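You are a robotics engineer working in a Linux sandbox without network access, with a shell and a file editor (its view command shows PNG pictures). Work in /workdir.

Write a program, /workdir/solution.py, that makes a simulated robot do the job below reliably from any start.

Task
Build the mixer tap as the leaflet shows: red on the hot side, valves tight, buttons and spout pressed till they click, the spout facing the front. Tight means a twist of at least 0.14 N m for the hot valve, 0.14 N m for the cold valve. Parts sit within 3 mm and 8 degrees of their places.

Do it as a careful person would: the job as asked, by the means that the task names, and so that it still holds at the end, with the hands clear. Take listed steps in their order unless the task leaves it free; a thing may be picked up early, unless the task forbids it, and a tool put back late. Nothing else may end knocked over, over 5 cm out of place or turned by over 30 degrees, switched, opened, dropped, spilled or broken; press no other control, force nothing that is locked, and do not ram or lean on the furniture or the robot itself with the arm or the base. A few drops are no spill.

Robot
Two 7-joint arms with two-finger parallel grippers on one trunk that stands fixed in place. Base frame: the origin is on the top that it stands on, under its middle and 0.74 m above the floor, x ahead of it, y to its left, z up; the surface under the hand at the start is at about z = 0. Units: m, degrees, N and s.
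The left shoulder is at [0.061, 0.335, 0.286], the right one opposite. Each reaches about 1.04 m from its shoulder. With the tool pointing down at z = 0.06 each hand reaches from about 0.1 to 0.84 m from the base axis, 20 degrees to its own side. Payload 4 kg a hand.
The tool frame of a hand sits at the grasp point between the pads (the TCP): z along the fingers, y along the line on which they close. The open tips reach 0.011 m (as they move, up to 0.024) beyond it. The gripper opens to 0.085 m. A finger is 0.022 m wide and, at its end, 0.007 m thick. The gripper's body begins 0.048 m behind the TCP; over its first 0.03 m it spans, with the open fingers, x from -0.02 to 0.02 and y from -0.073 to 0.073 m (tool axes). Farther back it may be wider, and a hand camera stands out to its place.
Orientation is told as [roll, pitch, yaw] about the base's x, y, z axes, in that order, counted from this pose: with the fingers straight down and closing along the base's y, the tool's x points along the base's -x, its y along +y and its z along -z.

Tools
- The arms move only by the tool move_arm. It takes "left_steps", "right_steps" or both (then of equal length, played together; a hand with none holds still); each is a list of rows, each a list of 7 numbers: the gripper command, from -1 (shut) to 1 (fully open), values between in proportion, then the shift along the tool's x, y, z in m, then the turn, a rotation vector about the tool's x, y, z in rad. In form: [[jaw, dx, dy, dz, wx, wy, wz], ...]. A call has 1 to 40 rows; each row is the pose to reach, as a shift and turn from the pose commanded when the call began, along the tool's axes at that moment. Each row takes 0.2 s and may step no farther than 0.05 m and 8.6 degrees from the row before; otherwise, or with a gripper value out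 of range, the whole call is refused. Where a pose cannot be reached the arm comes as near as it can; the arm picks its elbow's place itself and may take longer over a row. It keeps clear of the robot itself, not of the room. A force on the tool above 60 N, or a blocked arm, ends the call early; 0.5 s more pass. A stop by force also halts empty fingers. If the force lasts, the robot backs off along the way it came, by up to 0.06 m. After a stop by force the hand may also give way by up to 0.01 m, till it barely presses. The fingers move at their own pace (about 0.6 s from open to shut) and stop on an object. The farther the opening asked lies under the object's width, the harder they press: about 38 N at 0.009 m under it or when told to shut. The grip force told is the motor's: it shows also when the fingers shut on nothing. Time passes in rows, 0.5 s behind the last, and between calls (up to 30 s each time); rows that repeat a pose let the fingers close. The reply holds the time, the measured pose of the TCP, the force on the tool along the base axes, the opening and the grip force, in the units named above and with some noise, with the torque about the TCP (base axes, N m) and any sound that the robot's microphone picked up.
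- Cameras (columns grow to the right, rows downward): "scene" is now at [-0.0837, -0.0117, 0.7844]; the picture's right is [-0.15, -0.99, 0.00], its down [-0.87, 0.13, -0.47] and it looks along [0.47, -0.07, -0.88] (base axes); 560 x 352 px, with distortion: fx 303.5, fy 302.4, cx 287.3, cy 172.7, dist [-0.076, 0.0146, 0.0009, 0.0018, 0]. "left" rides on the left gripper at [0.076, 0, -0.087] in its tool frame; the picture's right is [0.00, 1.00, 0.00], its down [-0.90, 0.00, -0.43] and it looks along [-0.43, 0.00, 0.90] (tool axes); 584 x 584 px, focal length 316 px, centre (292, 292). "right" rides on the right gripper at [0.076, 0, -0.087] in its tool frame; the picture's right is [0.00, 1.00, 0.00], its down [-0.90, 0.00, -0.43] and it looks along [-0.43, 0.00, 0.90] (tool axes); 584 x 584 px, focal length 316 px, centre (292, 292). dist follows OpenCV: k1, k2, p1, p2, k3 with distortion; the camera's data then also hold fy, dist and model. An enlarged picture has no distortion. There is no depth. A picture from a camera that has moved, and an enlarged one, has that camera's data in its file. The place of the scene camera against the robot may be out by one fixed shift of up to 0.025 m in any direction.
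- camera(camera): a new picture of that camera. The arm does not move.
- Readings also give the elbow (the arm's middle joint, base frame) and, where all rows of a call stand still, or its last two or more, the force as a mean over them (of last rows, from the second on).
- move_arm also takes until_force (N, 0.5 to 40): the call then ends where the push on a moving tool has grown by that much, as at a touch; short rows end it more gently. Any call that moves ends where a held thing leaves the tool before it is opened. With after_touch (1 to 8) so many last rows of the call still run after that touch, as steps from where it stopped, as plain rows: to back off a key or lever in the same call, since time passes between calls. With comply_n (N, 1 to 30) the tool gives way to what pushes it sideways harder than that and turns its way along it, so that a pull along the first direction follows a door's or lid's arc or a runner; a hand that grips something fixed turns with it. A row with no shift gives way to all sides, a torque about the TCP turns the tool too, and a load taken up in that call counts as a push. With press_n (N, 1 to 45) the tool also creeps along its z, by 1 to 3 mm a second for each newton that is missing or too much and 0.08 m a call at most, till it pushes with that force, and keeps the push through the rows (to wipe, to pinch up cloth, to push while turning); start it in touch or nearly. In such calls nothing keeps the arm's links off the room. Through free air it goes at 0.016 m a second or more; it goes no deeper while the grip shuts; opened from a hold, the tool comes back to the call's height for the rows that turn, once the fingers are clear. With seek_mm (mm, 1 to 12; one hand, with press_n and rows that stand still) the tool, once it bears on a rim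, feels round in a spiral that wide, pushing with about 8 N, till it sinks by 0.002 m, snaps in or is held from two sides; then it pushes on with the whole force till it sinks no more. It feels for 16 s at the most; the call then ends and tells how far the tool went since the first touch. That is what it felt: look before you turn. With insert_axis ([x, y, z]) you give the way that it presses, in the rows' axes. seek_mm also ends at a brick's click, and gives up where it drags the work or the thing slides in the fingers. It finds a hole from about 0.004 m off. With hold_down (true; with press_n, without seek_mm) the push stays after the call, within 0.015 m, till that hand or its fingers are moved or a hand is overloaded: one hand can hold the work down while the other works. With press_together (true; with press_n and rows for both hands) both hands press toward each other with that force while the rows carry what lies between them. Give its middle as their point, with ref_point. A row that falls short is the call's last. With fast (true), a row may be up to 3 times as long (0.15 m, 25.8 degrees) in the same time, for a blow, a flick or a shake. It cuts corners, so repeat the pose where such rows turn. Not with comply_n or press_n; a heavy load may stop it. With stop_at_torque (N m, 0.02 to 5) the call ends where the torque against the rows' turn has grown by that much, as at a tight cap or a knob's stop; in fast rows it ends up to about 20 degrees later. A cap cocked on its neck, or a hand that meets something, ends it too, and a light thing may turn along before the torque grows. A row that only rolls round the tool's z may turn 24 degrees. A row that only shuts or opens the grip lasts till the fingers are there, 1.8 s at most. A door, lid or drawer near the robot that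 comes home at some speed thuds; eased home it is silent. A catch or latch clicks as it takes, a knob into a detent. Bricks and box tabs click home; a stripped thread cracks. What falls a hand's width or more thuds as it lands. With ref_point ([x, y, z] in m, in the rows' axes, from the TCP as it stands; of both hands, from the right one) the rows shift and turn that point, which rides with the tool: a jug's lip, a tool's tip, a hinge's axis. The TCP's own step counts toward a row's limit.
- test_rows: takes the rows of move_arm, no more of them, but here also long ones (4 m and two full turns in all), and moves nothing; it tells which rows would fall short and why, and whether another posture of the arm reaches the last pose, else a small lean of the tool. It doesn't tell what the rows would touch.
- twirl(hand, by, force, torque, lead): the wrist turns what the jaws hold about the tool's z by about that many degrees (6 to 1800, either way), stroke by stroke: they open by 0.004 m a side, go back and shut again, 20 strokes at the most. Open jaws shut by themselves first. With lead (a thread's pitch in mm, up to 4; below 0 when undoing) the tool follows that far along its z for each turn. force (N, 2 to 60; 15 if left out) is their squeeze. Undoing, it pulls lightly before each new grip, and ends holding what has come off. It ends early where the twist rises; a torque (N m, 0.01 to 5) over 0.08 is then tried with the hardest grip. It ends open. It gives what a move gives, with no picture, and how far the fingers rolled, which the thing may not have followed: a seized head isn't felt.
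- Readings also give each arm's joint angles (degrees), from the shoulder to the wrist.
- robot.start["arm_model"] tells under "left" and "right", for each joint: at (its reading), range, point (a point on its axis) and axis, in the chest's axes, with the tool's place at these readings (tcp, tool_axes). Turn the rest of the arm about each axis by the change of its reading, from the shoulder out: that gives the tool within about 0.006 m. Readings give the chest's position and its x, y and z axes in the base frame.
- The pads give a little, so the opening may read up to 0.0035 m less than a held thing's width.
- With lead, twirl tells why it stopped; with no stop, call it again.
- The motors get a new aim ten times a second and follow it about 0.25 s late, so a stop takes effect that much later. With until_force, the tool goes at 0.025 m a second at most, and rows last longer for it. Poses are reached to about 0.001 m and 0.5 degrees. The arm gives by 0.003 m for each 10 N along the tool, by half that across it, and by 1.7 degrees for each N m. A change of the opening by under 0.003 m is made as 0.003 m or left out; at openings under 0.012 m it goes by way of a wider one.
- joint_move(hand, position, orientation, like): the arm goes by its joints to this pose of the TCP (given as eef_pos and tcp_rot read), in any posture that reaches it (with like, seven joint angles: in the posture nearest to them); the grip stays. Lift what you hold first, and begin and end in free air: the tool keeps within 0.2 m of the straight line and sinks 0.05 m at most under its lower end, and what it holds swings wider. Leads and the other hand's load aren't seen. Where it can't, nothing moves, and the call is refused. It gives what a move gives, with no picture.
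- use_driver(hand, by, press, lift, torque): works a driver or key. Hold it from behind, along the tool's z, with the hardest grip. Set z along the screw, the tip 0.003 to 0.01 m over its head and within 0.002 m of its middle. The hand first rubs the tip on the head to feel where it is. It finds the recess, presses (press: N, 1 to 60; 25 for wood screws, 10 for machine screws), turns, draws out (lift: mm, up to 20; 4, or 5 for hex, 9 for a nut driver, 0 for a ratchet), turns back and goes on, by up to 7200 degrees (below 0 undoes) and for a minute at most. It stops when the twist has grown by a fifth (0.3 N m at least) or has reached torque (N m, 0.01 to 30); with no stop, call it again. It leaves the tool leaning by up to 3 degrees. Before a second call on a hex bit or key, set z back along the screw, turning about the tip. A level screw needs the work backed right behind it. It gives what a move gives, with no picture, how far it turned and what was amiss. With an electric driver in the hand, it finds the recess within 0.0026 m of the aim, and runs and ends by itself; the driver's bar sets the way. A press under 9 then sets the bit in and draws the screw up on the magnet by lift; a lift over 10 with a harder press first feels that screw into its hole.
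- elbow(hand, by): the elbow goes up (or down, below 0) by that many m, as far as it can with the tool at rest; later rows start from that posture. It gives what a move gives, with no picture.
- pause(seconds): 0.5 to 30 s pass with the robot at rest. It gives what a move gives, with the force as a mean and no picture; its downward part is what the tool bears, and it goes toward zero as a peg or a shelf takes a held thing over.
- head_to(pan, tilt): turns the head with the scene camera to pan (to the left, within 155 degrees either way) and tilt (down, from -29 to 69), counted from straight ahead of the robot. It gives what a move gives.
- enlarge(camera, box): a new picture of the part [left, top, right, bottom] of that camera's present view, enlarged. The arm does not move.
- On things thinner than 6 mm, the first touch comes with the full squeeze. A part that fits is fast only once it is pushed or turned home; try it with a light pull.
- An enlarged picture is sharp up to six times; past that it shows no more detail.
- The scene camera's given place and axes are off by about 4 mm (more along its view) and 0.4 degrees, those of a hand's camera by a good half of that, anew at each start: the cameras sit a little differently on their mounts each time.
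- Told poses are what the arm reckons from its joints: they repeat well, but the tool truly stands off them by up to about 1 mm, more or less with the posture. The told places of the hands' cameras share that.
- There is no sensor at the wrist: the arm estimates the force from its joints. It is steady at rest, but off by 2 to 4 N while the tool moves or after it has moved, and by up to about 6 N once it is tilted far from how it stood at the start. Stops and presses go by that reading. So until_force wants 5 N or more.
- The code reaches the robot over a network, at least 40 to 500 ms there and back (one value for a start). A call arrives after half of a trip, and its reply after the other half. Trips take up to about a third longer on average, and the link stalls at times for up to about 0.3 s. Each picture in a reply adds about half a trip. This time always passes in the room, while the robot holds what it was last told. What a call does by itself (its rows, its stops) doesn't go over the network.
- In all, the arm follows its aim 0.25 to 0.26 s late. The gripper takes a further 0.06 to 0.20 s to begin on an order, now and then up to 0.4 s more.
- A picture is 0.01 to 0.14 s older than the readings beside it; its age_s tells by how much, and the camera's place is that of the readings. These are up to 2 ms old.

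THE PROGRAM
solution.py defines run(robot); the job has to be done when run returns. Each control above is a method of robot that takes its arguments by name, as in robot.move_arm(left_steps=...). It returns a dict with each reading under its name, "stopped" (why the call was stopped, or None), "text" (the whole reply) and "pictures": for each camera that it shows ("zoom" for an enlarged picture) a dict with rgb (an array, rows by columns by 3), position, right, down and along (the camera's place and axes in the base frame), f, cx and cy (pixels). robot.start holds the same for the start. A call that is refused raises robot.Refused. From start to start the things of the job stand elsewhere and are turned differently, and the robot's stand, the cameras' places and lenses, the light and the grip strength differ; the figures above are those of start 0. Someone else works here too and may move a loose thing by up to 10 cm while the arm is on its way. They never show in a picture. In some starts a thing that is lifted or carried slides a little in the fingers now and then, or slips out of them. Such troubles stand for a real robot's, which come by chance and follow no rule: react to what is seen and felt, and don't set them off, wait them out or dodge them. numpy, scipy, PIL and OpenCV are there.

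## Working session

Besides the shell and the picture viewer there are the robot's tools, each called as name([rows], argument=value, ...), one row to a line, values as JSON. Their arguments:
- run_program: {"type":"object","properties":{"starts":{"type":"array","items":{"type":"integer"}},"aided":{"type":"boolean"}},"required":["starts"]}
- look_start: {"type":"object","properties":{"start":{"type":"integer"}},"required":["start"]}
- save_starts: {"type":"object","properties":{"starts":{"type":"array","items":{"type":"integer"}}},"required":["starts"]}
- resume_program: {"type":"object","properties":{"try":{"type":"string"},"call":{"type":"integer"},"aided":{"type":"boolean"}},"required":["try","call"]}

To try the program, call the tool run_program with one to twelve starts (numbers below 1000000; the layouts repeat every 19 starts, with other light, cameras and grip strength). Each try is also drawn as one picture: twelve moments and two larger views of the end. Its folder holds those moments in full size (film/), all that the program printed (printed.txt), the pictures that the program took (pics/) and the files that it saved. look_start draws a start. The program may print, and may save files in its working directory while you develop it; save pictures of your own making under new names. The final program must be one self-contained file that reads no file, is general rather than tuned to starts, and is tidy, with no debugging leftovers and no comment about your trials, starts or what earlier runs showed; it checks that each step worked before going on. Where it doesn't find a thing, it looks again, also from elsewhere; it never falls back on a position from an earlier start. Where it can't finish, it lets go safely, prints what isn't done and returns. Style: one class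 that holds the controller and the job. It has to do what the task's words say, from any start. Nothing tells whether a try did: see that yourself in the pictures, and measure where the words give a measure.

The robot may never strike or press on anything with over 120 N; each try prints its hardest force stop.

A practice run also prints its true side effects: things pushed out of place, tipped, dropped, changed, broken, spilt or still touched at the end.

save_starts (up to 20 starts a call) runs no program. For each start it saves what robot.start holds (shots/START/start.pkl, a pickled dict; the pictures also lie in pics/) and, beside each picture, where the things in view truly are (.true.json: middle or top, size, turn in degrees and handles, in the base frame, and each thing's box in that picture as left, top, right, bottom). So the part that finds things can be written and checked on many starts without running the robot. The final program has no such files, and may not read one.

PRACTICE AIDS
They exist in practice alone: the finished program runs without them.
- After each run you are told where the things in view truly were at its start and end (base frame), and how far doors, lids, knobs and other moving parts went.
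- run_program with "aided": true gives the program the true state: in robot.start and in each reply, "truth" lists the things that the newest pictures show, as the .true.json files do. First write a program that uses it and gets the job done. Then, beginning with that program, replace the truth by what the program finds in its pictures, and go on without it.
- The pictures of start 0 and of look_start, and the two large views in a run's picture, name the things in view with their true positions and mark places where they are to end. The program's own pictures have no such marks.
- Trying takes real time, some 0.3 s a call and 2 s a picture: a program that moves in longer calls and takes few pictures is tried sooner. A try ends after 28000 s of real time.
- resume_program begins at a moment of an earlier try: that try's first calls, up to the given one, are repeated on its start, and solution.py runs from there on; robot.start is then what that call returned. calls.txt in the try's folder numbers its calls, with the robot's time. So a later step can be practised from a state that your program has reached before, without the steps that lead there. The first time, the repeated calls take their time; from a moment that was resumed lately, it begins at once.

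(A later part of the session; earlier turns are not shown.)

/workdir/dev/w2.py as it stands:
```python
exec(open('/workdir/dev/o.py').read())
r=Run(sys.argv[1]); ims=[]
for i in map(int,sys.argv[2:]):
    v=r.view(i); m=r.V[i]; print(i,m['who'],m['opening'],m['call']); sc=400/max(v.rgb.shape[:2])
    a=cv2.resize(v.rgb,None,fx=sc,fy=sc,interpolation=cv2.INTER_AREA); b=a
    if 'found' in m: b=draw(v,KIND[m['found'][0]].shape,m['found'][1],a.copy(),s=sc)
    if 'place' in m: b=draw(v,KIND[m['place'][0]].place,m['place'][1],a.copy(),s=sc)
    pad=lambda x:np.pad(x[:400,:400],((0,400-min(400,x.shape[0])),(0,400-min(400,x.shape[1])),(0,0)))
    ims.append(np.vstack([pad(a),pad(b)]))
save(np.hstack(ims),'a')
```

View /workdir/v/a.png

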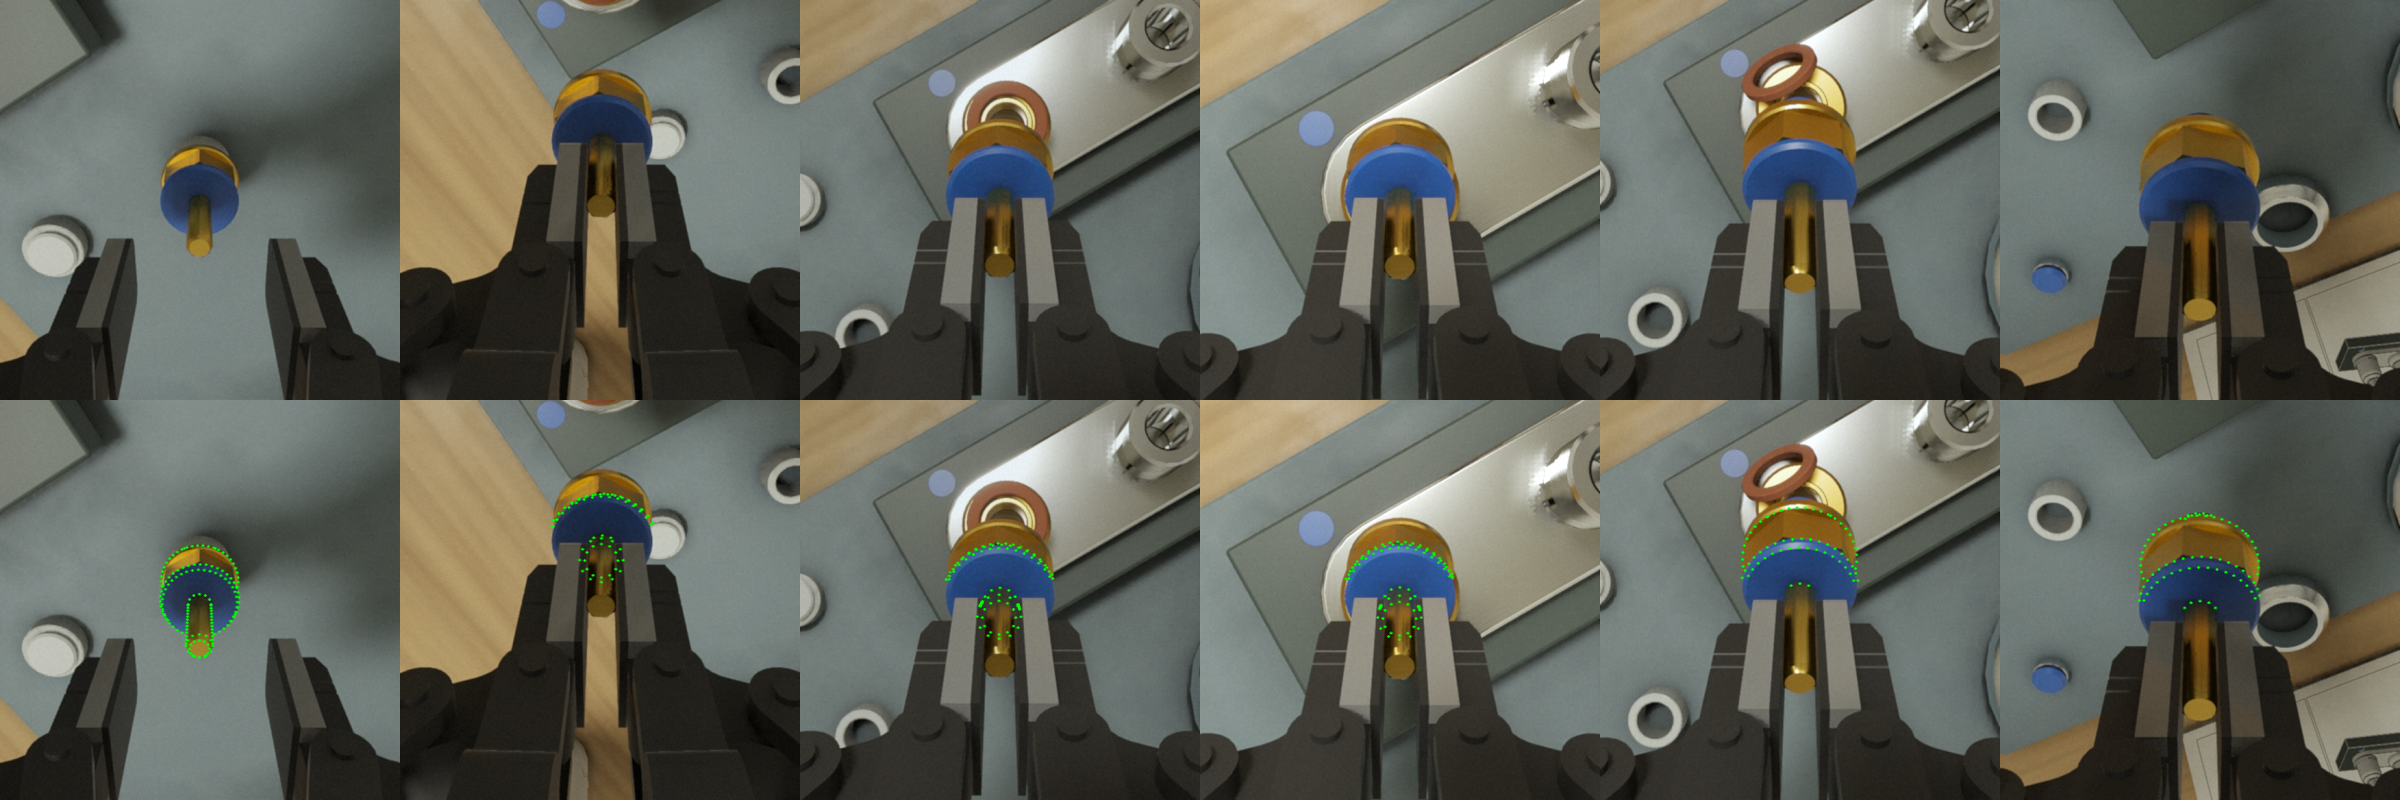

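```bash
cd /workdir; sed -n 88,93p runs/013_start8/calls.txt; cat > solution.py <<'E'
import numpy as np
def run(robot):
    J=lambda mm: 2*mm/85-1
    H='right'
    def mv(rows): return robot.move_arm(**{H+'_steps':[list(map(float,r)) for r in rows]})
    def st(r):
        t=[t for t in robot.camera(camera=H)['truth'] if 'washer' in t['name'] and t['centre'][1]<0][0]
        return f"op {r[H+'_opening']*1000:.1f} F{r[H+'_finger_force']:.0f} z{t['centre'][2]*1000:.0f} t{t['tilt']}"
    z=[0]*6
    S={'shut':lambda:[mv([[-1,*z]])],
       'two':lambda:[mv([[J(36),*z]]),mv([[J(32),*z]]),mv([[-1,*z]])],
       'ramp':lambda:[mv([[J(m),*z] for m in (40,37,34,31,28,25,22)])],
       'soft':lambda:[mv([[J(31),*z]])]}
    for dy,dz in ((0,0),(0.0007,0),(-0.0014,0),(0.0007,-0.0012)):
        r=mv([[J(43),0,dy,dz,0,0,0]]*3); print('at',r[H+'_eef_pos'])
        for n,s in S.items():
            rs=s(); print('  ',n,[round(r[H+'_opening']*1000,1) for r in rs],st(rs[-1]),end=' | ')
            r=mv([[J(43),*z]]); print(st(r))
E
```

```text
88 182.1 s enlarge
89 185.8 s move_arm
90 187.4 s move_arm
91 188.6 s move_arm
92 190.3 s move_arm
93 192.1 s move_arm
```

resume_program(try="013_start8", call=91, aided=true)

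```text
start 8: the program ran to its end; ended at 266 s after 76 calls; force stops 1, the hardest at 60 N; side effects: none; picture: runs/014_start8/film.png
truly, at the start (base frame, m): fibre washer middle [0.29, 0.275, 0.023], turned -90.0 degrees; valve cover middle [0.362, 0.367, 0.036], turned -51.0 degrees; cross handle middle [0.472, 0.426, 0.021], turned -80.0 degrees; fibre washer middle [0.29, -0.095, 0.023], turned -90.0 degrees; valve cover middle [0.298, -0.17, 0.036], turned -177.0 degrees; cross handle middle [0.471, -0.242, 0.021], turned 64.0 degrees; spout ring middle [0.468, -0.025, 0.019], turned 83.0 degrees; hot valve middle [0.365, 0.275, 0.046], turned -90.0 degrees; hot button middle [0.453, 0.328, 0.018], turned -98.0 degrees; cold valve middle [0.365, -0.095, 0.046], turned -90.0 degrees; cold button middle [0.463, -0.143, 0.018], turned 33.0 degrees; spout middle [0.45, 0.137, 0.03], turned 20.0 degrees; tap leaflet middle [0.631, 0.117, 0.133], turned -91.0 degrees; tap body middle [0.315, 0.09, 0.045], turned -90.0 degrees; tap parts board middle [0.375, 0.09, 0.014], turned -90.0 degrees
truly, at the end (base frame, m): fibre washer middle [0.342, 0.176, 0.053], turned -64.0 degrees; valve cover middle [0.362, 0.367, 0.036], turned -51.0 degrees; cross handle middle [0.472, 0.426, 0.021], turned -80.0 degrees; fibre washer middle [0.277, -0.09, 0.021], turned -101.0 degrees; valve cover middle [0.298, -0.17, 0.036], turned -177.0 degrees; cross handle middle [0.471, -0.242, 0.021], turned 64.0 degrees; spout ring middle [0.468, -0.025, 0.019], turned 83.0 degrees; hot valve middle [0.365, 0.275, 0.046], turned -90.0 degrees; hot button middle [0.453, 0.328, 0.018], turned -98.0 degrees; cold valve middle [0.365, -0.095, 0.046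], turned -90.0 degrees; cold button middle [0.463, -0.143, 0.018], turned 33.0 degrees; spout middle [0.45, 0.137, 0.03], turned 19.0 degrees; tap body middle [0.315, 0.09, 0.045], turned -90.0 degrees; tap parts board middle [0.375, 0.09, 0.014], turned -90.0 degrees; tap leaflet middle [0.631, 0.117, 0.133], turned -91.0 degrees
at [0.29, -0.0953, 0.0443]
   shut [34.0] op 34.0 F35 z24 t4 | op 42.8 F0 z23 t0
   two [35.6, 34.0, 34.0] op 34.0 F34 z23 t1 | op 42.8 F0 z23 t0
   ramp [34.0] op 34.0 F34 z23 t0 | op 42.8 F0 z23 t0
   soft [34.0] op 34.0 F17 z23 t0 | op 42.8 F0 z23 t0
at [0.2916, -0.0952, 0.044]
   shut [34.0] op 34.0 F35 z24 t4 | op 42.8 F0 z23 t0
   two [36.0, 34.0, 34.0] op 34.0 F34 z23 t1 | op 42.8 F0 z23 t0
   ramp [34.0] op 34.0 F34 z23 t1 | op 42.8 F0 z23 t0
   soft [34.0] op 34.0 F20 z23 t0 | op 42.8 F0 z23 t0
at [0.2903, -0.0952, 0.044]
   shut [34.0] op 34.0 F35 z24 t2 | op 42.8 F0 z23 t0
   two [36.0, 34.0, 34.0] op 34.0 F34 z23 t0 | op 42.8 F0 z23 t0
   ramp [34.0] op 34.0 F34 z23 t0 | op 42.8 F0 z23 t0
   soft [34.0] op 34.0 F17 z24 t2 | op 43.2 F0 z23 t0
at [0.2903, -0.0954, 0.0448]
   shut [0.0] op 0.0 F28 z26 t2 | op 43.2 F0 z22 t28
   two [36.4, 32.4, 0.0] op 0.0 F25 z25 t5 | op 43.6 F0 z21 t28
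   ramp [22.4] op 22.4 F0 z21 t28 | op 43.2 F0 z21 t28
   soft [31.2] op 31.2 F0 z21 t28 | op 43.2 F0 z21 t28
```

```bash
cd /workdir; ls runs/014_start8/pics/*right.png | tail -40 | tr '\n' ' '; python3 - <<'E'
import cv2,glob,numpy as np
f=sorted(glob.glob('/workdir/runs/014_start8/pics/*right.png'))
print(len(f))
f=f[-32:]
ims=[cv2.resize(cv2.imread(f[i])[150:400,170:420],(500,500),interpolation=cv2.INTER_CUBIC) for i in (0,4,23,24,25,26)]
cv2.imwrite('/workdir/v/a.png',np.vstack([np.hstack(ims[:3]),np.hstack(ims[3:])]))
E
```

```text
runs/014_start8/pics/117_right.png runs/014_start8/pics/119_right.png runs/014_start8/pics/123_right.png runs/014_start8/pics/126_right.png runs/014_start8/pics/128_right.png runs/014_start8/pics/130_right.png runs/014_start8/pics/132_right.png runs/014_start8/pics/134_right.png runs/014_start8/pics/138_right.png runs/014_start8/pics/140_right.png runs/014_start8/pics/144_right.png runs/014_start8/pics/146_right.png runs/014_start8/pics/148_right.png runs/014_start8/pics/151_right.png runs/014_start8/pics/153_right.png runs/014_start8/pics/155_right.png runs/014_start8/pics/158_right.png runs/014_start8/pics/160_right.png runs/014_start8/pics/165_right.png runs/014_start8/pics/167_right.png runs/014_start8/pics/169_right.png runs/014_start8/pics/171_right.png runs/014_start8/pics/173_right.png runs/014_start8/pics/176_right.png runs/014_start8/pics/179_right.png runs/014_start8/pics/181_right.png runs/014_start8/pics/185_right.png runs/014_start8/pics/187_right.png runs/014_start8/pics/190_right.png runs/014_start8/pics/192_right.png runs/014_start8/pics/194_right.png runs/014_start8/pics/196_right.png 32
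```

View /workdir/v/a.png

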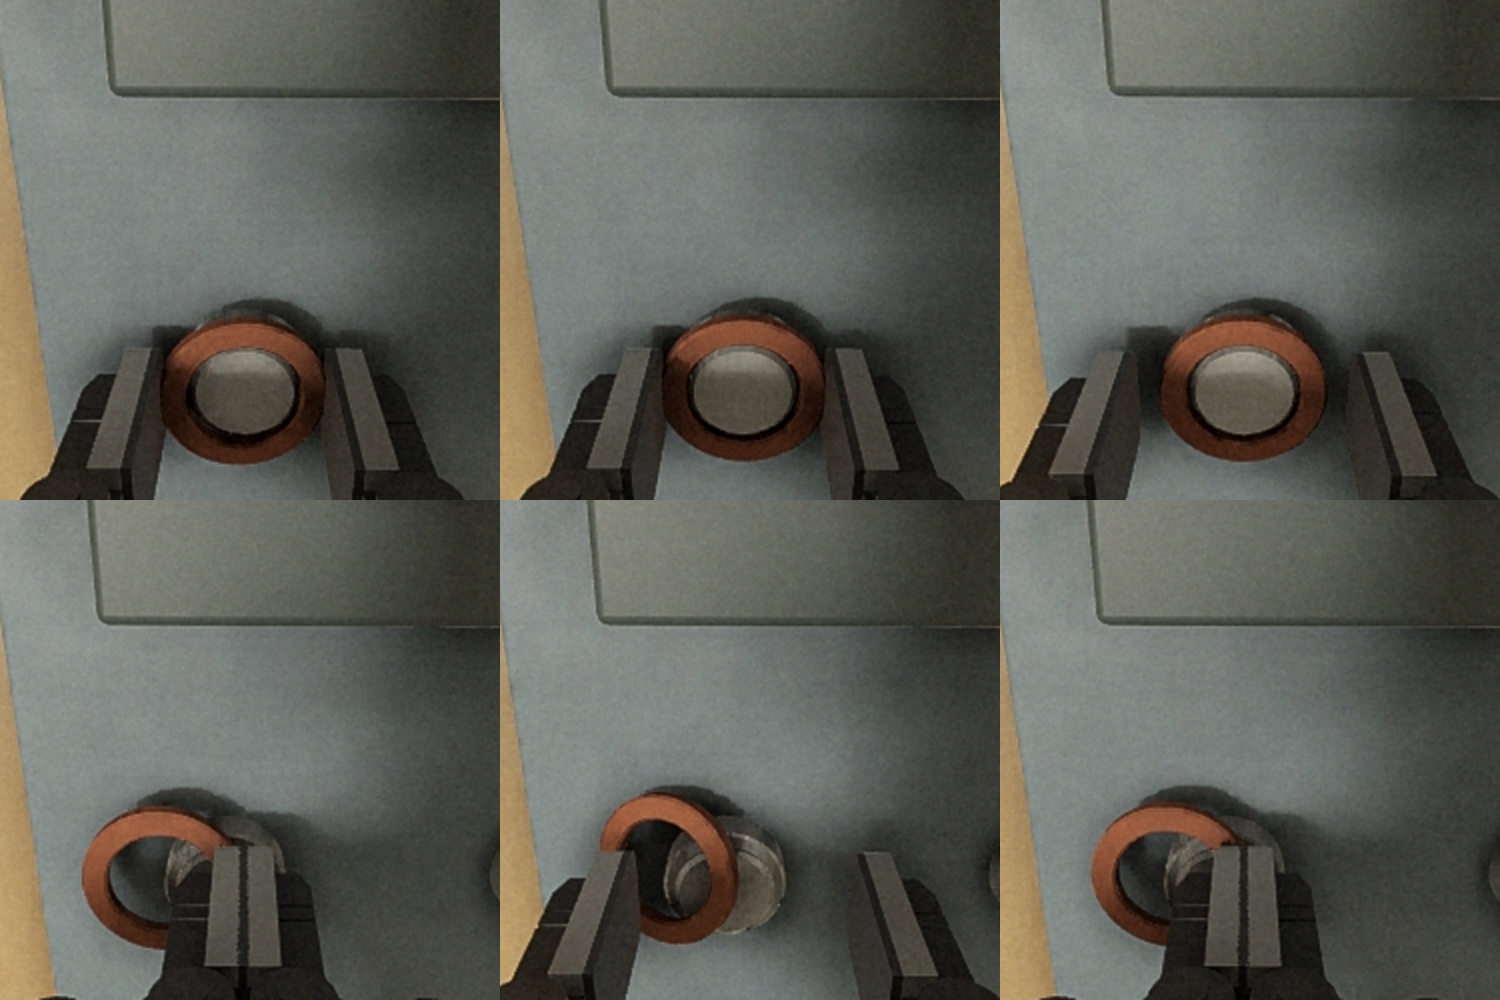

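```bash
cd /workdir; cat > solution.py <<'E'
import numpy as np
def run(robot):
    J=lambda mm: 2*mm/85-1
    H='right'
    def mv(rows,**k): return robot.move_arm(**{H+'_steps':[list(map(float,r)) for r in rows]},**k)
    r=mv([[J(43),0,0,-0.02,0,0,0],[J(43),0,0,-0.04,0,0,0]])
    for sgn in (1,-1):
        r=mv([[J(43),0,sgn*0.001*k,0,0,0,0] for k in (3,3)]); print(r[H+'_eef_pos'])
        if sgn==1: x1=r[H+'_eef_pos'][0]
    d=-1 if x1>r[H+'_eef_pos'][0] else 1
    r=mv([[J(43),0,d*0.025*k,0,0,0,0] for k in (1,2,3,4)])
    for op in (85,57,43,34,21,0):
        z=r[H+'_eef_pos'][2]
        r=mv([[J(op),0,0,(z-0.033)*k/3,0,0,0] for k in (1,2,3,3,3,3)])
        f0=robot.pause(seconds=1)[H+'_ft_force'][2]
        r=mv([[J(op),0,0,0.001*k,0,0,0] for k in range(1,28)],until_force=5)
        out=[]
        for dz in (0,0.002,0.002):
            if dz: mv([[J(op),0,0,dz,0,0,0]]*2)
            r=robot.pause(seconds=1); out.append((round(r[H+'_eef_pos'][2]*1000,1),round(r[H+'_ft_force'][2]-f0,1),r[H+'_opening']))
        print(op,out,r[H+'_tcp_rot'])
        r=mv([[J(op),0,0,-0.015,0,0,0]]*2)
E
```

```text
(no output)
```

resume_program(try="013_start8", call=91)

```text
start 8: the program ran to its end; ended at 294 s after 58 calls; force stops 0; side effects: none; picture: runs/015_start8/film.png
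truly, at the start (base frame, m): fibre washer middle [0.29, 0.275, 0.023], turned -90.0 degrees; valve cover middle [0.362, 0.367, 0.036], turned -51.0 degrees; cross handle middle [0.472, 0.426, 0.021], turned -80.0 degrees; fibre washer middle [0.29, -0.095, 0.023], turned -90.0 degrees; valve cover middle [0.298, -0.17, 0.036], turned -177.0 degrees; cross handle middle [0.471, -0.242, 0.021], turned 64.0 degrees; spout ring middle [0.468, -0.025, 0.019], turned 83.0 degrees; hot valve middle [0.365, 0.275, 0.046], turned -90.0 degrees; hot button middle [0.453, 0.328, 0.018], turned -98.0 degrees; cold valve middle [0.365, -0.095, 0.046], turned -90.0 degrees; cold button middle [0.463, -0.143, 0.018], turned 33.0 degrees; spout middle [0.45, 0.137, 0.03], turned 20.0 degrees; tap leaflet middle [0.631, 0.117, 0.133], turned -91.0 degrees; tap body middle [0.315, 0.09, 0.045], turned -90.0 degrees; tap parts board middle [0.375, 0.09, 0.014], turned -90.0 degrees
truly, at the end (base frame, m): fibre washer middle [0.342, 0.176, 0.053], turned -63.0 degrees; valve cover middle [0.362, 0.367, 0.036], turned -51.0 degrees; cross handle middle [0.472, 0.426, 0.021], turned -80.0 degrees; fibre washer middle [0.29, -0.095, 0.023], turned -90.0 degrees; valve cover middle [0.298, -0.17, 0.036], turned -177.0 degrees; spout ring middle [0.468, -0.025, 0.019], turned 83.0 degrees; hot valve middle [0.365, 0.275, 0.046], turned -90.0 degrees; hot button middle [0.453, 0.328, 0.018], turned -98.0 degrees; cold valve middle [0.365, -0.095, 0.046], turned -90.0 degrees; spout middle [0.45, 0.137, 0.03], turned 20.0 degrees; tap body middle [0.315, 0.09, 0.045], turned -90.0 degrees; tap parts board middle [0.375, 0.09, 0.014], turned -90.0 degrees; tap leaflet middle [0.631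, 0.117, 0.133], turned -91.0 degrees
[0.2938, -0.0952, 0.0841]
[0.2909, -0.0951, 0.0845]
85 [(15.0, -0.2, 0.0852), (13.2, 1.7, 0.0852), (12.3, 3.4, 0.0852)] [0.4, 0.4, -89.9]
57 [(19.4, 0.9, 0.0572), (19.3, 6.1, 0.0572), (19.1, 11.5, 0.0576)] [0.0, 0.3, -89.9]
43 [(21.9, 0.4, 0.0432), (21.8, 5.9, 0.0432), (21.7, 11.6, 0.0436)] [0.0, 0.3, -89.9]
34 [(23.0, 3.0, 0.034), (22.9, 8.3, 0.034), (22.8, 14.0, 0.0344)] [0.0, 0.3, -89.9]
21 [(24.0, 1.3, 0.0212), (23.9, 6.8, 0.0212), (23.9, 12.7, 0.0212)] [0.0, 0.3, -89.9]
0 [(23.7, 0.7, 0.0), (23.6, 6.0, 0.0), (23.6, 12.1, 0.0)] [0.1, 0.3, -89.9]
```

```bash
cd /workdir; cat runs/013_start0/log.txt | grep -v TQ | grep -v "^        feel  " | cut -c1-170 | sed -n '105,150p'; echo ......; cat runs/013_start16/log.txt | grep -v TQ | grep -v "^        feel  " | cut -c1-170 | awk '/== hot cover/{p=1} p' | head -150
```

```text
[ 783.8 c235 cpu28] == hot cover
      look#51x1 cover seen 0.82 [334.  337.9   8.6] t22.3 h96 | err [-1.9 -0.2 -0.6] true tilt 23 yaw -148.0
      look#52x1 cover seen 0.75 [334.7 338.5   9.8] t22.9 h96 | err [-1.5  0.6  0.4] true tilt 23 yaw -148.0
      look#52x2 cover seen 0.69 [334.4 338.1   9.1] t22.4 h96 | err [-1.6  0.1 -0.2] true tilt 23 yaw -148.0
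[ 805.3 c246 cpu29] grasped cover left lean 0 cost 0.0 opening 0.0468 tool [334.8 353.1  45.4] t22.3 h-54
      hold#53 moved 1.3 seen [0.73, 0.73, 0.72, 0.72] d [-0.  -0.  -0.5] tilt 1.4 spin 0.0 | err [-1.1  0.9  0.5] true tilt 0 yaw 118.0
      place#54 [0.84] [0.2 0.4]
      gap 92.1 [-30.9 -17.7] [0.4, 0.1, 0.8]
      hold#55 moved 0.1 seen [0.7, 0.7, 0.69, 0.69] d [0.  0.  0.1] tilt 0.1 spin -0.0 | err [-1.5  0.6  0. ] true tilt 1 yaw 118.0
        feel TOUCH [ 0.4 -0.2  4.7] 0.3
      gap 0.7 [ 0.5 -0.3] [0.2, 2.7, 1.8]
      look#56x1 cover seen 0.61 [263.3  65.8  47.7] t0.0 h-0 | err [-1.6  0.8 -0.8] true tilt 0 yaw 118.0
[ 830.6 c261 cpu29]    done hot cover [ 0.  -0.5 -0.4] t0.0 h-0
[ 830.6 c261 cpu29] == cold cover
      look#57x1 cover seen 0.71 [ 219.3 -346.    12.1] t0.0 h0 | err [-2.7  1.  -0.4] true tilt 0 yaw 136.0
      look#58x1 cover seen 0.67 [ 219.2 -346.5   12. ] t0.0 h-0 | err [-2.8  0.5 -0.5] true tilt 0 yaw 136.0
      look#58x2 cover seen 0.64 [ 219.7 -346.2   12.4] t0.0 h-0 | err [-2.3  0.8 -0.1] true tilt 0 yaw 136.0
[ 863.9 c273 cpu31] grasped cover right lean -32 cost 48.0 opening 0.0464 tool [ 225.9 -345.3   49.7] t32.0 h-165
      hold#59 moved 1.4 seen [0.61, 0.61, 0.45, 0.32] d [-0.2  1.  -0.5] tilt 1.0 spin 0.0 | err [-2.4 -0.   0.2] true tilt 0 yaw 121.0
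      place#60 [0.7] [-0.3 -0.4]
      gap 91.8 [-29.8  -0.6] [-0.5, -0.8, -0.6]
      hold#61 moved 0.5 seen [0.6, 0.24, 0.17, 0.44] d [ 0.1 -0.2  0.2] tilt 0.5 spin -0.0 | err [-2.3  0.3  0.1] true tilt 1 yaw 121.0
        feel TOUCH [ 0.1 -0.4  4.5] 0.2
      gap 0.5 [ 0.2 -0.4] [-1.0, 0.8, -0.2]
      look#62x1 cover seen 0.58 [262.5 -86.5  47.4] t0.0 h-15 | err [-2.5  0.5 -1.1] true tilt 0 yaw 122.0
[ 887.5 c288 cpu32]    done cold cover [-0.4 -0.3 -0.6] t0.0 h-15
[ 887.5 c288 cpu32] == cold handle
      look#63x1 handle seen 0.57 [ 306.7 -345.1   12. ] t0.0 h54 | err [-2.3  0.9 -0. ] true tilt 0 yaw -36.0
      look#64x1 handle seen 0.61 [ 306.8 -344.9   12. ] t0.0 h54 | err [-2.2  1.1 -0. ] true tilt 0 yaw -36.0
      look#64x2 handle seen 0.61 [ 306.7 -345.    11.9] t0.0 h54 | err [-2.3  1.  -0.1] true tilt 0 yaw -36.0
[ 904.2 c297 cpu34] grasped handle right lean -10 cost 15.0 opening 0.036 tool [ 309.2 -343.9   38.1] t9.8 h-170
      hold#65 moved 1.4 seen [0.64, 0.64, 0.57, 0.64] d [-0.2 -0.7 -0.5] tilt 1.6 spin 0.4 | err [-1.9 -0.5  0.3] true tilt 1 yaw 0.0
      place#66 [0.7] [ 0.4 -0.4]
      gap 45.2 [-25.4 -24.2] [0.5, 0.6, -1.2]
      hold#67 moved 0.7 seen [0.62, 0.63, 0.48, 0.37] d [ 0.1  0.2 -0.1] tilt 0.7 spin -0.6 | err [-1.8  0.5 -0.2] true tilt 1 yaw -1.0
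        feel TOUCH [-0.2 -0.2  4.4] 0.2
      gap 0.4 [-0.2 -0.2] [-0.6, 0.1, 2.4]
      look#68x1 handle seen 0.58 [262.5 -87.   94. ] t0.0 h90 | err [-2.5 -0.  -1. ] true tilt 0 yaw 0.0
[ 923.8 c311 cpu35]    done cold handle [-0.9 -0.5 -1. ] t0.0 h90
[ 923.8 c311 cpu35] == hot handle
      look#69x1 handle seen 0.55 [452.6 332.    9.5] t42.7 h116 | err [-0.6 -0.2  1.1] true tilt 44 yaw -164.0
hot handle: there is no way to grasp it
[ 936.0 c315 cpu38] dump 5 take < fetch < install < install < persist
[ 942.4 c317 cpu38] == hot handle
      look#70x1 handle seen 0.57 [452.3 332.4   7.9] t42.6 h116 | err [-1.   0.3 -0.4] true tilt 44 yaw -164.0
hot handle: there is no way to grasp it
......
[ 467.5 c179 cpu20] == hot cover
      look#40x1 cover seen 0.29 [512.1 310.2   7.6] t2.4 h0 | err [0.6 2.4 8.1] true tilt 90 yaw -96.0
      look#41x1 cover seen 0.54 [489.7 308.8  21.5] t89.3 h-5 | err [ 1.1 -0.3 -1.2] true tilt 90 yaw -96.0
      look#42x1 cover seen 0.71 [489.9 309.1  23.2] t89.2 h-5 | err [1.3 0.  0.5] true tilt 90 yaw -96.0
      look#42x2 cover seen 0.69 [489.6 309.2  22.8] t89.3 h-5 | err [1.  0.  0.1] true tilt 90 yaw -96.0
[ 489.9 c193 cpu22] grasped cover left lean 80 cost 120.0 opening 0.0459 tool [519.4 309.3  33.9] t17.5 h173
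[ 503.1 c198 cpu23] REFUSED joint_move it found no way there; nothing moved
      hold#43 moved 1.0 seen [0.73, 0.59, 0.24, 0.72] d [-0.7 -0.  -0.4] tilt 0.3 spin 0.0 | err [ 0.5  0.1 -0.4] true tilt 1 yaw 130.0
      place#44 [-0.02] [0. 0.]
      gap 90.3 [1.4 6.5] [-2.3, 0.3, 1.4]
      hold#45 moved 0.2 seen [0.69, 0.69, 0.54, 0.2] d [ 0.  -0.   0.2] tilt 0.1 spin -0.0 | err [ 0.6 -0.5 -1.1] true tilt 1 yaw 130.0
        feel TOUCH [-0.5 -0.4  3.1] 0.4
      gap -0.8 [-0.5 -0.6] [-2.3, 1.2, 4.4]
      look#46x1 cover seen 0.65 [265.6  65.4  47. ] t0.0 h-90 | err [ 0.6 -0.6 -1.5] true tilt 0 yaw 130.0
[ 527.2 c212 cpu24]    done hot cover [-0.6 -0.4 -0.9] t0.0 h-90
[ 527.2 c212 cpu24] == cold cover
      look#47x1 cover seen 0.52 [ 165.5 -296.2   23. ] t90.6 h-173 | err [ 0.2 -0.9 -0.2] true tilt 90 yaw -83.0
      look#48x1 cover seen 0.63 [ 164.7 -295.8   22.9] t90.5 h-173 | err [-0.6 -0.6 -0.4] true tilt 90 yaw -83.0
      look#48x2 cover seen 0.72 [ 165.5 -295.9   23.3] t90.6 h-173 | err [ 0.2 -0.7  0. ] true tilt 90 yaw -83.0
[ 572.1 c226 cpu35] grasped cover right lean -135 cost 135.0 opening 0.0459 tool [ 145.3 -300.1   30.5] t46.3 h-167
[ 575.0 c228 cpu35] set_down
      hold#49 moved 1.0 seen [0.74, 0.55, 0.42, 0.74] d [ 0.1 -0.5 -0.2] tilt 0.9 spin 0.0 | err [ 0.8  0.  -0.1] true tilt 89 yaw -81.0
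      gap 140.2 [-24.6  -6. ] [-1.4, 0.4, -0.6]
      look#50x1 cover seen 0.61 [ 399.4 -385.3   22.5] t90.4 h178 | err [-0.1 -0.5 -0.6] true tilt 90 yaw 88.0
      look#51x1 cover seen 0.74 [ 399.1 -385.4   22.9] t89.5 h178 | err [-0.4 -0.8  0.1] true tilt 90 yaw 88.0
      look#51x2 cover seen 0.73 [ 399.5 -385.3   22.6] t89.7 h178 | err [-0.  -0.7 -0.3] true tilt 90 yaw 88.0
[ 614.7 c247 cpu37] grasped cover right lean 80 cost 120.0 opening 0.0465 tool [ 369.6 -387.3   34. ] t17.6 h-3
[ 621.5 c250 cpu37] REFUSED joint_move it found no way there; nothing moved
      hold#52 moved 1.0 seen [0.71, 0.7, 0.56, 0.55] d [ 0.7  0.3 -0.4] tilt 0.3 spin -0.0 | err [-0.4 -0.7  0.3] true tilt 0 yaw -49.0
      place#53 [0.06] [0. 0.]
      gap 92.8 [ 2.7 -5.2] [-0.5, 2.5, -1.3]
      hold#54 moved 0.4 seen [0.72, 0.58, 0.55, 0.53] d [-0.  -0.2  0.2] tilt 0.2 spin 0.0 | err [0.4 0.1 0.5] true tilt 0 yaw -49.0
        feel TOUCH [-0.4 -0.2  4.9] 0.4
      gap 0.9 [-0.5 -0.2] [-0.2, 1.3, 0.6]
      look#55x1 cover seen 0.64 [265.2 -87.   48.5] t0.0 h0 | err [0.2 0.  0. ] true tilt 0 yaw -49.0
[ 639.5 c262 cpu38]    done cold cover [ 0.3 -0.6  0.5] t0.0 h0
[ 639.5 c262 cpu38] == cold handle
      look#56x1 handle seen 0.63 [ 325.3 -285.6   12. ] t0.0 h20 | err [ 0.3 -0.6 -0. ] true tilt 0 yaw -70.0
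[ 656.6 c270 cpu39] grasped handle right lean 0 cost 0.0 opening 0.036 tool [ 325.9 -285.3   38.2] t0.4 h65
      hold#57 moved 1.3 seen [0.61, 0.62, 0.62, 0.49] d [-0.2 -0.7 -0.1] tilt 1.6 spin -0.2 | err [ 0.4 -0.2  0. ] true tilt 1 yaw 0.0
      place#58 [0.71] [ 0.4 -0.8]
      gap 44.8 [-25.2  25.7] [-0.1, 0.6, -2.1]
      hold#59 moved 0.3 seen [0.63, 0.63, 0.63, 0.48] d [0.1 0.2 0. ] tilt 0.4 spin -0.0 | err [ 0.7 -0.6 -0.5] true tilt 1 yaw 0.0
        feel TOUCH [0.2 0.  4.1] 0.2
      gap 0.1 [0.2 0. ] [-1.2, 1.8, 0.8]
      look#60x1 handle seen 0.63 [264.6 -86.7  93.8] t0.0 h-90 | err [-0.4  0.3 -1.2] true tilt 0 yaw 0.0
[ 675.2 c285 cpu40]    done cold handle [-0.7  0.6 -1.2] t0.0 h-90
[ 675.2 c285 cpu40] == hot handle
      look#61x1 handle seen 0.68 [312.9 291.1  12. ] t0.0 h46 | err [ 0.9 -0.9 -0. ] true tilt 0 yaw -45.0
[ 698.6 c294 cpu41] grasped handle left lean -10 cost 40.0 opening 0.0363 tool [312.7 287.5  41.5] t10.2 h91
      hold#62 moved 1.8 seen [0.52, 0.52, 0.48, 0.31] d [-0.1  0.2 -0.5] tilt 2.6 spin -0.3 | err [ 1.3 -1.1  0.4] true tilt 3 yaw -90.0
      place#63 [0.7] [-0.4 -0.6]
      gap 45.4 [24.9 25. ] [-1.0, 1.8, -1.9]
      hold#64 moved 0.1 seen [0.56, 0.56, 0.34, 0.42] d [-0.  0. -0.] tilt 0.0 spin -0.1 | err [ 1.1 -0.5 -0.2] true tilt 0 yaw -90.0
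        feel TOUCH [ 0.3 -0.2  4.1] 0.4
      gap 0.1 [ 0.4 -0. ] [-1.5, 0.8, 0.7]
      look#65x1 handle seen 0.55 [267.   65.7  93.7] t0.0 h-179 | err [ 2.  -0.3 -1.3] true tilt 0 yaw -89.0
[ 715.1 c308 cpu42]    done hot handle [ 1.1  0.6 -1.3] t0.0 h-179
[ 715.1 c308 cpu42] == hot button
      look#66x1 button seen 0.84 [405.7 249.5  12. ] t0.0 h0 | err [ 0.7 -0.5  0. ] true tilt 0 yaw -90.0
[ 727.1 c315 cpu43] grasped button left lean 0 cost 0.0 opening 0.0208 tool [405.9 249.3  37.1] t0.2 h75
      hold#67 moved 0.5 seen [0.71, 0.61, 0.71, 0.49] d [ 0.2 -0.4 -0.1] tilt 0.4 spin -0.0 | err [ 0.8 -0.3  0.1] true tilt 0 yaw -120.0
      place#68 [0.56] [ 0.3 -0.2]
      gap 24.5 [24.8 24.8] [-0.3, 0.6, -0.1]
      hold#69 moved 0.2 seen [0.65, 0.58, 0.65, 0.5] d [-0.1 -0.  -0. ] tilt 0.3 spin -0.0 | err [ 1.2 -0.6 -0.7] true tilt 1 yaw -120.0
        feel TOUCH [-0.2 -0.1  3.9] 0.4
      gap -1.6 [-0.1  0. ] [-1.1, 0.0, 0.9]
[ 741.9 c327 cpu43]     heard: snap
[ 741.9 c327 cpu43]      {'press_n': 20} went [ 0.2  0.4 -2.8] 0.4 [0.04, -0.13, 0.08]
      look#70x1 button seen 0.76 [265.7  65.4 113.8] t0.0 h-30 | err [ 0.7 -0.6 -0.2] true tilt 0 yaw -120.0
[ 745.0 c330 cpu43]    done hot button [-0.5  0.5 -0.1] t0.0 h-30
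[ 745.0 c330 cpu43] == cold button
      look#71x1 button seen 0.81 [ 405.3 -270.    12. ] t0.0 h0 | err [ 0.3 -0.   0. ] true tilt 0 yaw -90.0
      look#72x1 button seen 0.84 [ 405.5 -270.    12. ] t0.0 h0 | err [ 0.5 -0.   0. ] true tilt 0 yaw -90.0
      look#72x2 button seen 0.83 [ 405.4 -270.    12. ] t0.0 h0 | err [ 0.4 -0.   0. ] true tilt 0 yaw -90.0
[ 762.4 c340 cpu44] grasped button right lean 0 cost 0.0 opening 0.0208 tool [ 405.1 -270.7   38. ] t0.3 h-105
      hold#73 moved 0.8 seen [0.72, 0.55, 0.59, 0.5] d [-0.2 -0.3 -0.6] tilt 0.6 spin 0.0 | err [-0.7 -0.1  0.2] true tilt 0 yaw -45.0
      place#74 [0.6] [-0.9  0.3]
      gap 24.6 [ 18.1 -30.1] [-0.6, 0.2, -0.9]
      hold#75 moved 0.2 seen [0.71, 0.56, 0.57, 0.48] d [ 0.  -0.1 -0. ] tilt 0.3 spin -0.0 | err [-0.2 -0.2  0.4] true tilt 1 yaw -45.0
[ 774.6 c351 cpu44]     heard: snap
        feel TOUCH [0.2 0.5 3.9] 0.3
      gap -1.6 [0.2 0.4] [-0.9, 1.4, -0.8]
      look#76x1 button seen 0.74 [264.9 -86.4 113.6] t0.0 h45 | err [-0.1 -0.4 -0.4] true tilt 0 yaw -45.0
[ 777.3 c354 cpu44]    done cold button [ 0.5  0.6 -0.4] t0.0 h45
[ 777.3 c354 cpu44] == ring
      look#77x1 ring seen 0.75 [ 352.1 -133.4   12. ] t0.0 h0 | err [ 0.1 -0.4 -0. ] true tilt 0 yaw 179.0
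[ 789.5 c362 cpu44] grasped ring right lean 0 cost 0.0 opening 0.0475 tool [ 352.4 -133.6   35.3] t0.1 h-60
      hold#78 moved 0.4 seen [0.8, 0.8, 0.8, 0.73] d [-0.   0.2  0.1] tilt 0.4 spin -0.0 | err [-0.3 -1.1 -0.1] true tilt 0 yaw -151.0
      place#79 [0.8] [0.9 0.4]
      gap 91.9 [ 29.5 -17.4] [-2.2, 0.5, 0.0]
      hold#80 moved 0.2 seen [0.8, 0.8, 0.8, 0.76] d [0.1 0.2 0. ] tilt 0.2 spin 0.0 | err [ 0.5 -1.   0.2] true tilt 0 yaw -151.0
        feel TOUCH [0.2 0.5 3.9] 0.3
      gap -0.1 [0.3 0.5] [-1.1, 0.6, 0.3]
      look#81x1 ring seen 0.51 [265.6 -10.2  47.4] t0.0 h30 | err [ 0.6 -0.2 -0.6] true tilt 0 yaw -151.0
[ 809.1 c376 cpu45]    done ring [ 0.4  0.4 -0.6] t0.0 h30
[ 809.1 c376 cpu45] == spout
      look#82x1 spout seen 0.57 [358.1 131.7  30.2] t91.9 h-172 | err [1.4 1.8 2.9] true tilt 90 yaw 19.0
      look#83x1 spout seen 0.49 [357.2 132.6  29.1] t93.9 h-175 | err [ 1.4  3.1 -4.1] true tilt 90 yaw 19.0
      look#84x1 spout seen 0.50 [356.7 132.9  29.8] t93.5 h-175 | err [ 0.4  3.1 -2.1] true tilt 90 yaw 19.0
      look#84x2 spout seen 0.45 [356.5 132.5  30.4] t93.5 h-175 | err [ 0.5  2.8 -2.1] true tilt 90 yaw 19.0
[ 840.7 c392 cpu47] grasped spout right lean -50 cost 125.0 opening 0.0195 tool [356.8  35.5  41.1] t43.4 h-88
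      hold#85 moved 1.7 seen [0.43, 0.43, 0.06, 0.04] d [ 0.2 -0.   0.3] tilt 0.3 spin -1.7 | err [ 1.  -2.  -3.4] true tilt 1 yaw -78.0
      place#85 [] [0. 0.]
      gap 82.5 [-7.5 20.7] [-0.1, 2.4, -1.8]
      hold#86 moved 1.0 seen [0.39, 0.21, 0.22, 0.05] d [ 0.2  0.1 -0.1] tilt 0.1 spin 0.8 | err [ 0.5 -2.  -3.7] true tilt 1 yaw -76.0
        feel TOUCH [-0.4  0.1  4.5] 0.5
      gap -1.4 [-0.3  0.5] [-1.6, 2.7, 0.4]
[ 868.4 c404 cpu48]     heard: snap
[ 868.4 c404 cpu48]      {'press_n': 20} went [-0.2  2.4 -2. ] 0.6 [0.1, 0.2, -0.01]
      look#87x1 spout seen 0.21 [263.5  -7.8  55.1] t0.0 h26 | err [ 1.7 -6.6 -2.8] true tilt 0 yaw -77.0
      look#88x1 spout seen 0.48 [266.   -4.1  54.3] t2.1 h14 | err [ 0.3  1.9 -4.5] true tilt 0 yaw -77.0
      look#89x1 spout seen 0.46 [268.3 -11.4  57.6] t2.3 h13 | err [-0.3  0.4 -2. ] true tilt 0 yaw -77.0
      look#89x2 spout seen 0.46 [269.7 -12.6  59.2] t1.9 h13 | err [ 1.7 -0.8  0. ] true tilt 0 yaw -77.0
      look#90x1 spout seen 0.43 [265.  -10.9  58.8] t0.0 h14 | err [ 0.2 -1.3  0.9] true tilt 0 yaw -77.0
      look#90x3 spout seen 0.37 [265.3 -10.4  57.5] t0.0 h13 | err [ 0.2  0.  -0.4] true tilt 0 yaw -77.0
      look#91x1 spout seen 0.40 [263.4  -2.6  55.6] t0.0 h19 | err [-0.4  3.2 -2.3] true tilt 0 yaw -77.0
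      look#91x3 spout seen 0.22 [264.7 -10.1  56.2] t0.0 h13 | err [-0.4  0.4 -1.8] true tilt 0 yaw -77.0
      look#92x1 spout seen 0.35 [262.7  -2.3  54.4] t0.0 h18 | err [-1.3  4.2 -3.6] true tilt 0 yaw -77.0
[ 917.0 c429 cpu51] grasped spout left lean -32 cost 48.0 opening 0.0191 tool [265.   -8.6 149.1] t31.7 h109
[ 918.4 c430 cpu51]      {'stop_at_torque': 1} went [ 0.5  0.4 -0.1] 12.6 [-0.18, 0.11, 0.01]
      look#93x1 spout seen 0.31 [264.3   0.7  50.4] t5.5 h1 | err [ 0.4 11.2 -7. ] true tilt 0 yaw -77.0
[ 924.1 c434 cpu51]     heard: pop
      look#94x1 spout seen 0.30 [267.1  -8.   56.6] t2.1 h-0 | err [ 2.5  8.7 -3. ] true tilt 3 yaw -82.0
      look#95x1 spout seen 0.16 [149.6 -58.6 141. ] t86.6 h-76 | err [11.6 22.3 -4.3] true tilt 3 yaw -82.0
spout: it is not where it was expected
[ 931.0 c440 cpu52] dump 6 locate < locate < inspect < install < install < persist
[ 931.0 c440 cpu52] == spout
[ 935.4 c450 cpu55] search
      look#105x1 spout seen 0.20 [301.8 -47.9  48.6] t85.8 h5 | err [ 41.8  61.9 -91.4] true tilt 3 yaw -82.0
      look#106x1 spout seen 0.18 [302.5 115.8  56.5] t89.7 h2 | err [ 46.1  37.7 -93.3] true tilt 3 yaw -82.0
      look#107x1 spout seen 0.23 [165.7 117.8  69.9] t87.5 h96 | err [ 44.9 102.3 -77.1] true tilt 3 yaw -82.0
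spout: it is not where it was expected
[ 953.3 c459 cpu56] dump 7 locate < locate < take < fetch < install < install < persist
[ 953.3 c459 cpu56] == spout
[ 958.1 c469 cpu59] search
      look#117x1 spout seen 0.24 [301.7 -71.5  45.6] t82.7 h-1 | err [ 41.6  38.3 -93.7] true tilt 3 yaw -82.0
      look#118x1 spout seen 0.25 [320.6  98.9  72.4] t92.3 h-3 | err [ 58.5  23.3 -80.7] true tilt 3 yaw -82.0
      look#119x1 spout seen 0.15 [312.9  73.5  61. ] t90.4 h-3 | err [ 51.2  -2.2 -88.8] true tilt 3 yaw -82.0
spout: it is not where it was expected
[ 974.7 c478 cpu60] dump 7 locate < locate < take < fetch < install < install < persist
[ 974.7 c478 cpu60] == spout
[ 980.6 c488 cpu62] search
[ 988.1 c491 cpu66] search
      look#130x1 spout seen 0.22 [305.1 133.7  64.4] t88.3 h169 | err [128.1  56.8 -91.2] true tilt 3 yaw -82.0
      look#131x1 spout seen 0.20 [424.6 108.8  66.2] t87.5 h1 | err [162.1  33.4 -82.4] true tilt 3 yaw -82.0
      look#132x1 spout seen 0.15 [327.1 117.8  51.3] t93.9 h-177 | err [ 148.6   40.2 -101.9] true tilt 3 yaw -82.0
spout: it is not where it was expected
[1008.5 c501 cpu67] dump 7 locate < locate < take < fetch < install < install < persist
[1008.5 c501 cpu67] == spout
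```

```bash
cd /workdir; sed -n 426,440p runs/013_start16/calls.txt | tr '\n' ';'; python3 dev/w2.py 013_start16 82 85 87 88 90 93 94
```

```text
426 870.5 s move_arm;427 872.1 s move_arm;428 872.3 s enlarge;429 874.6 s joint_move;430 878.2 s joint_move;431 879.4 s pause;432 879.5 s enlarge;433 882.9 s joint_move;434 884.0 s pause;435 884.1 s enlarge;436 887.4 s joint_move;437 888.5 s pause;438 888.7 s enlarge;439 891.5 s joint_move;440 891.6 s enlarge;82 locate 0.0297 381
85 check_hold 0.0191 397
87 locate 0.0287 407
88 locate 0.0287 411
90 locate 0.0287 417
93 locate 0.0231 433
94 locate 0.0231 437
```

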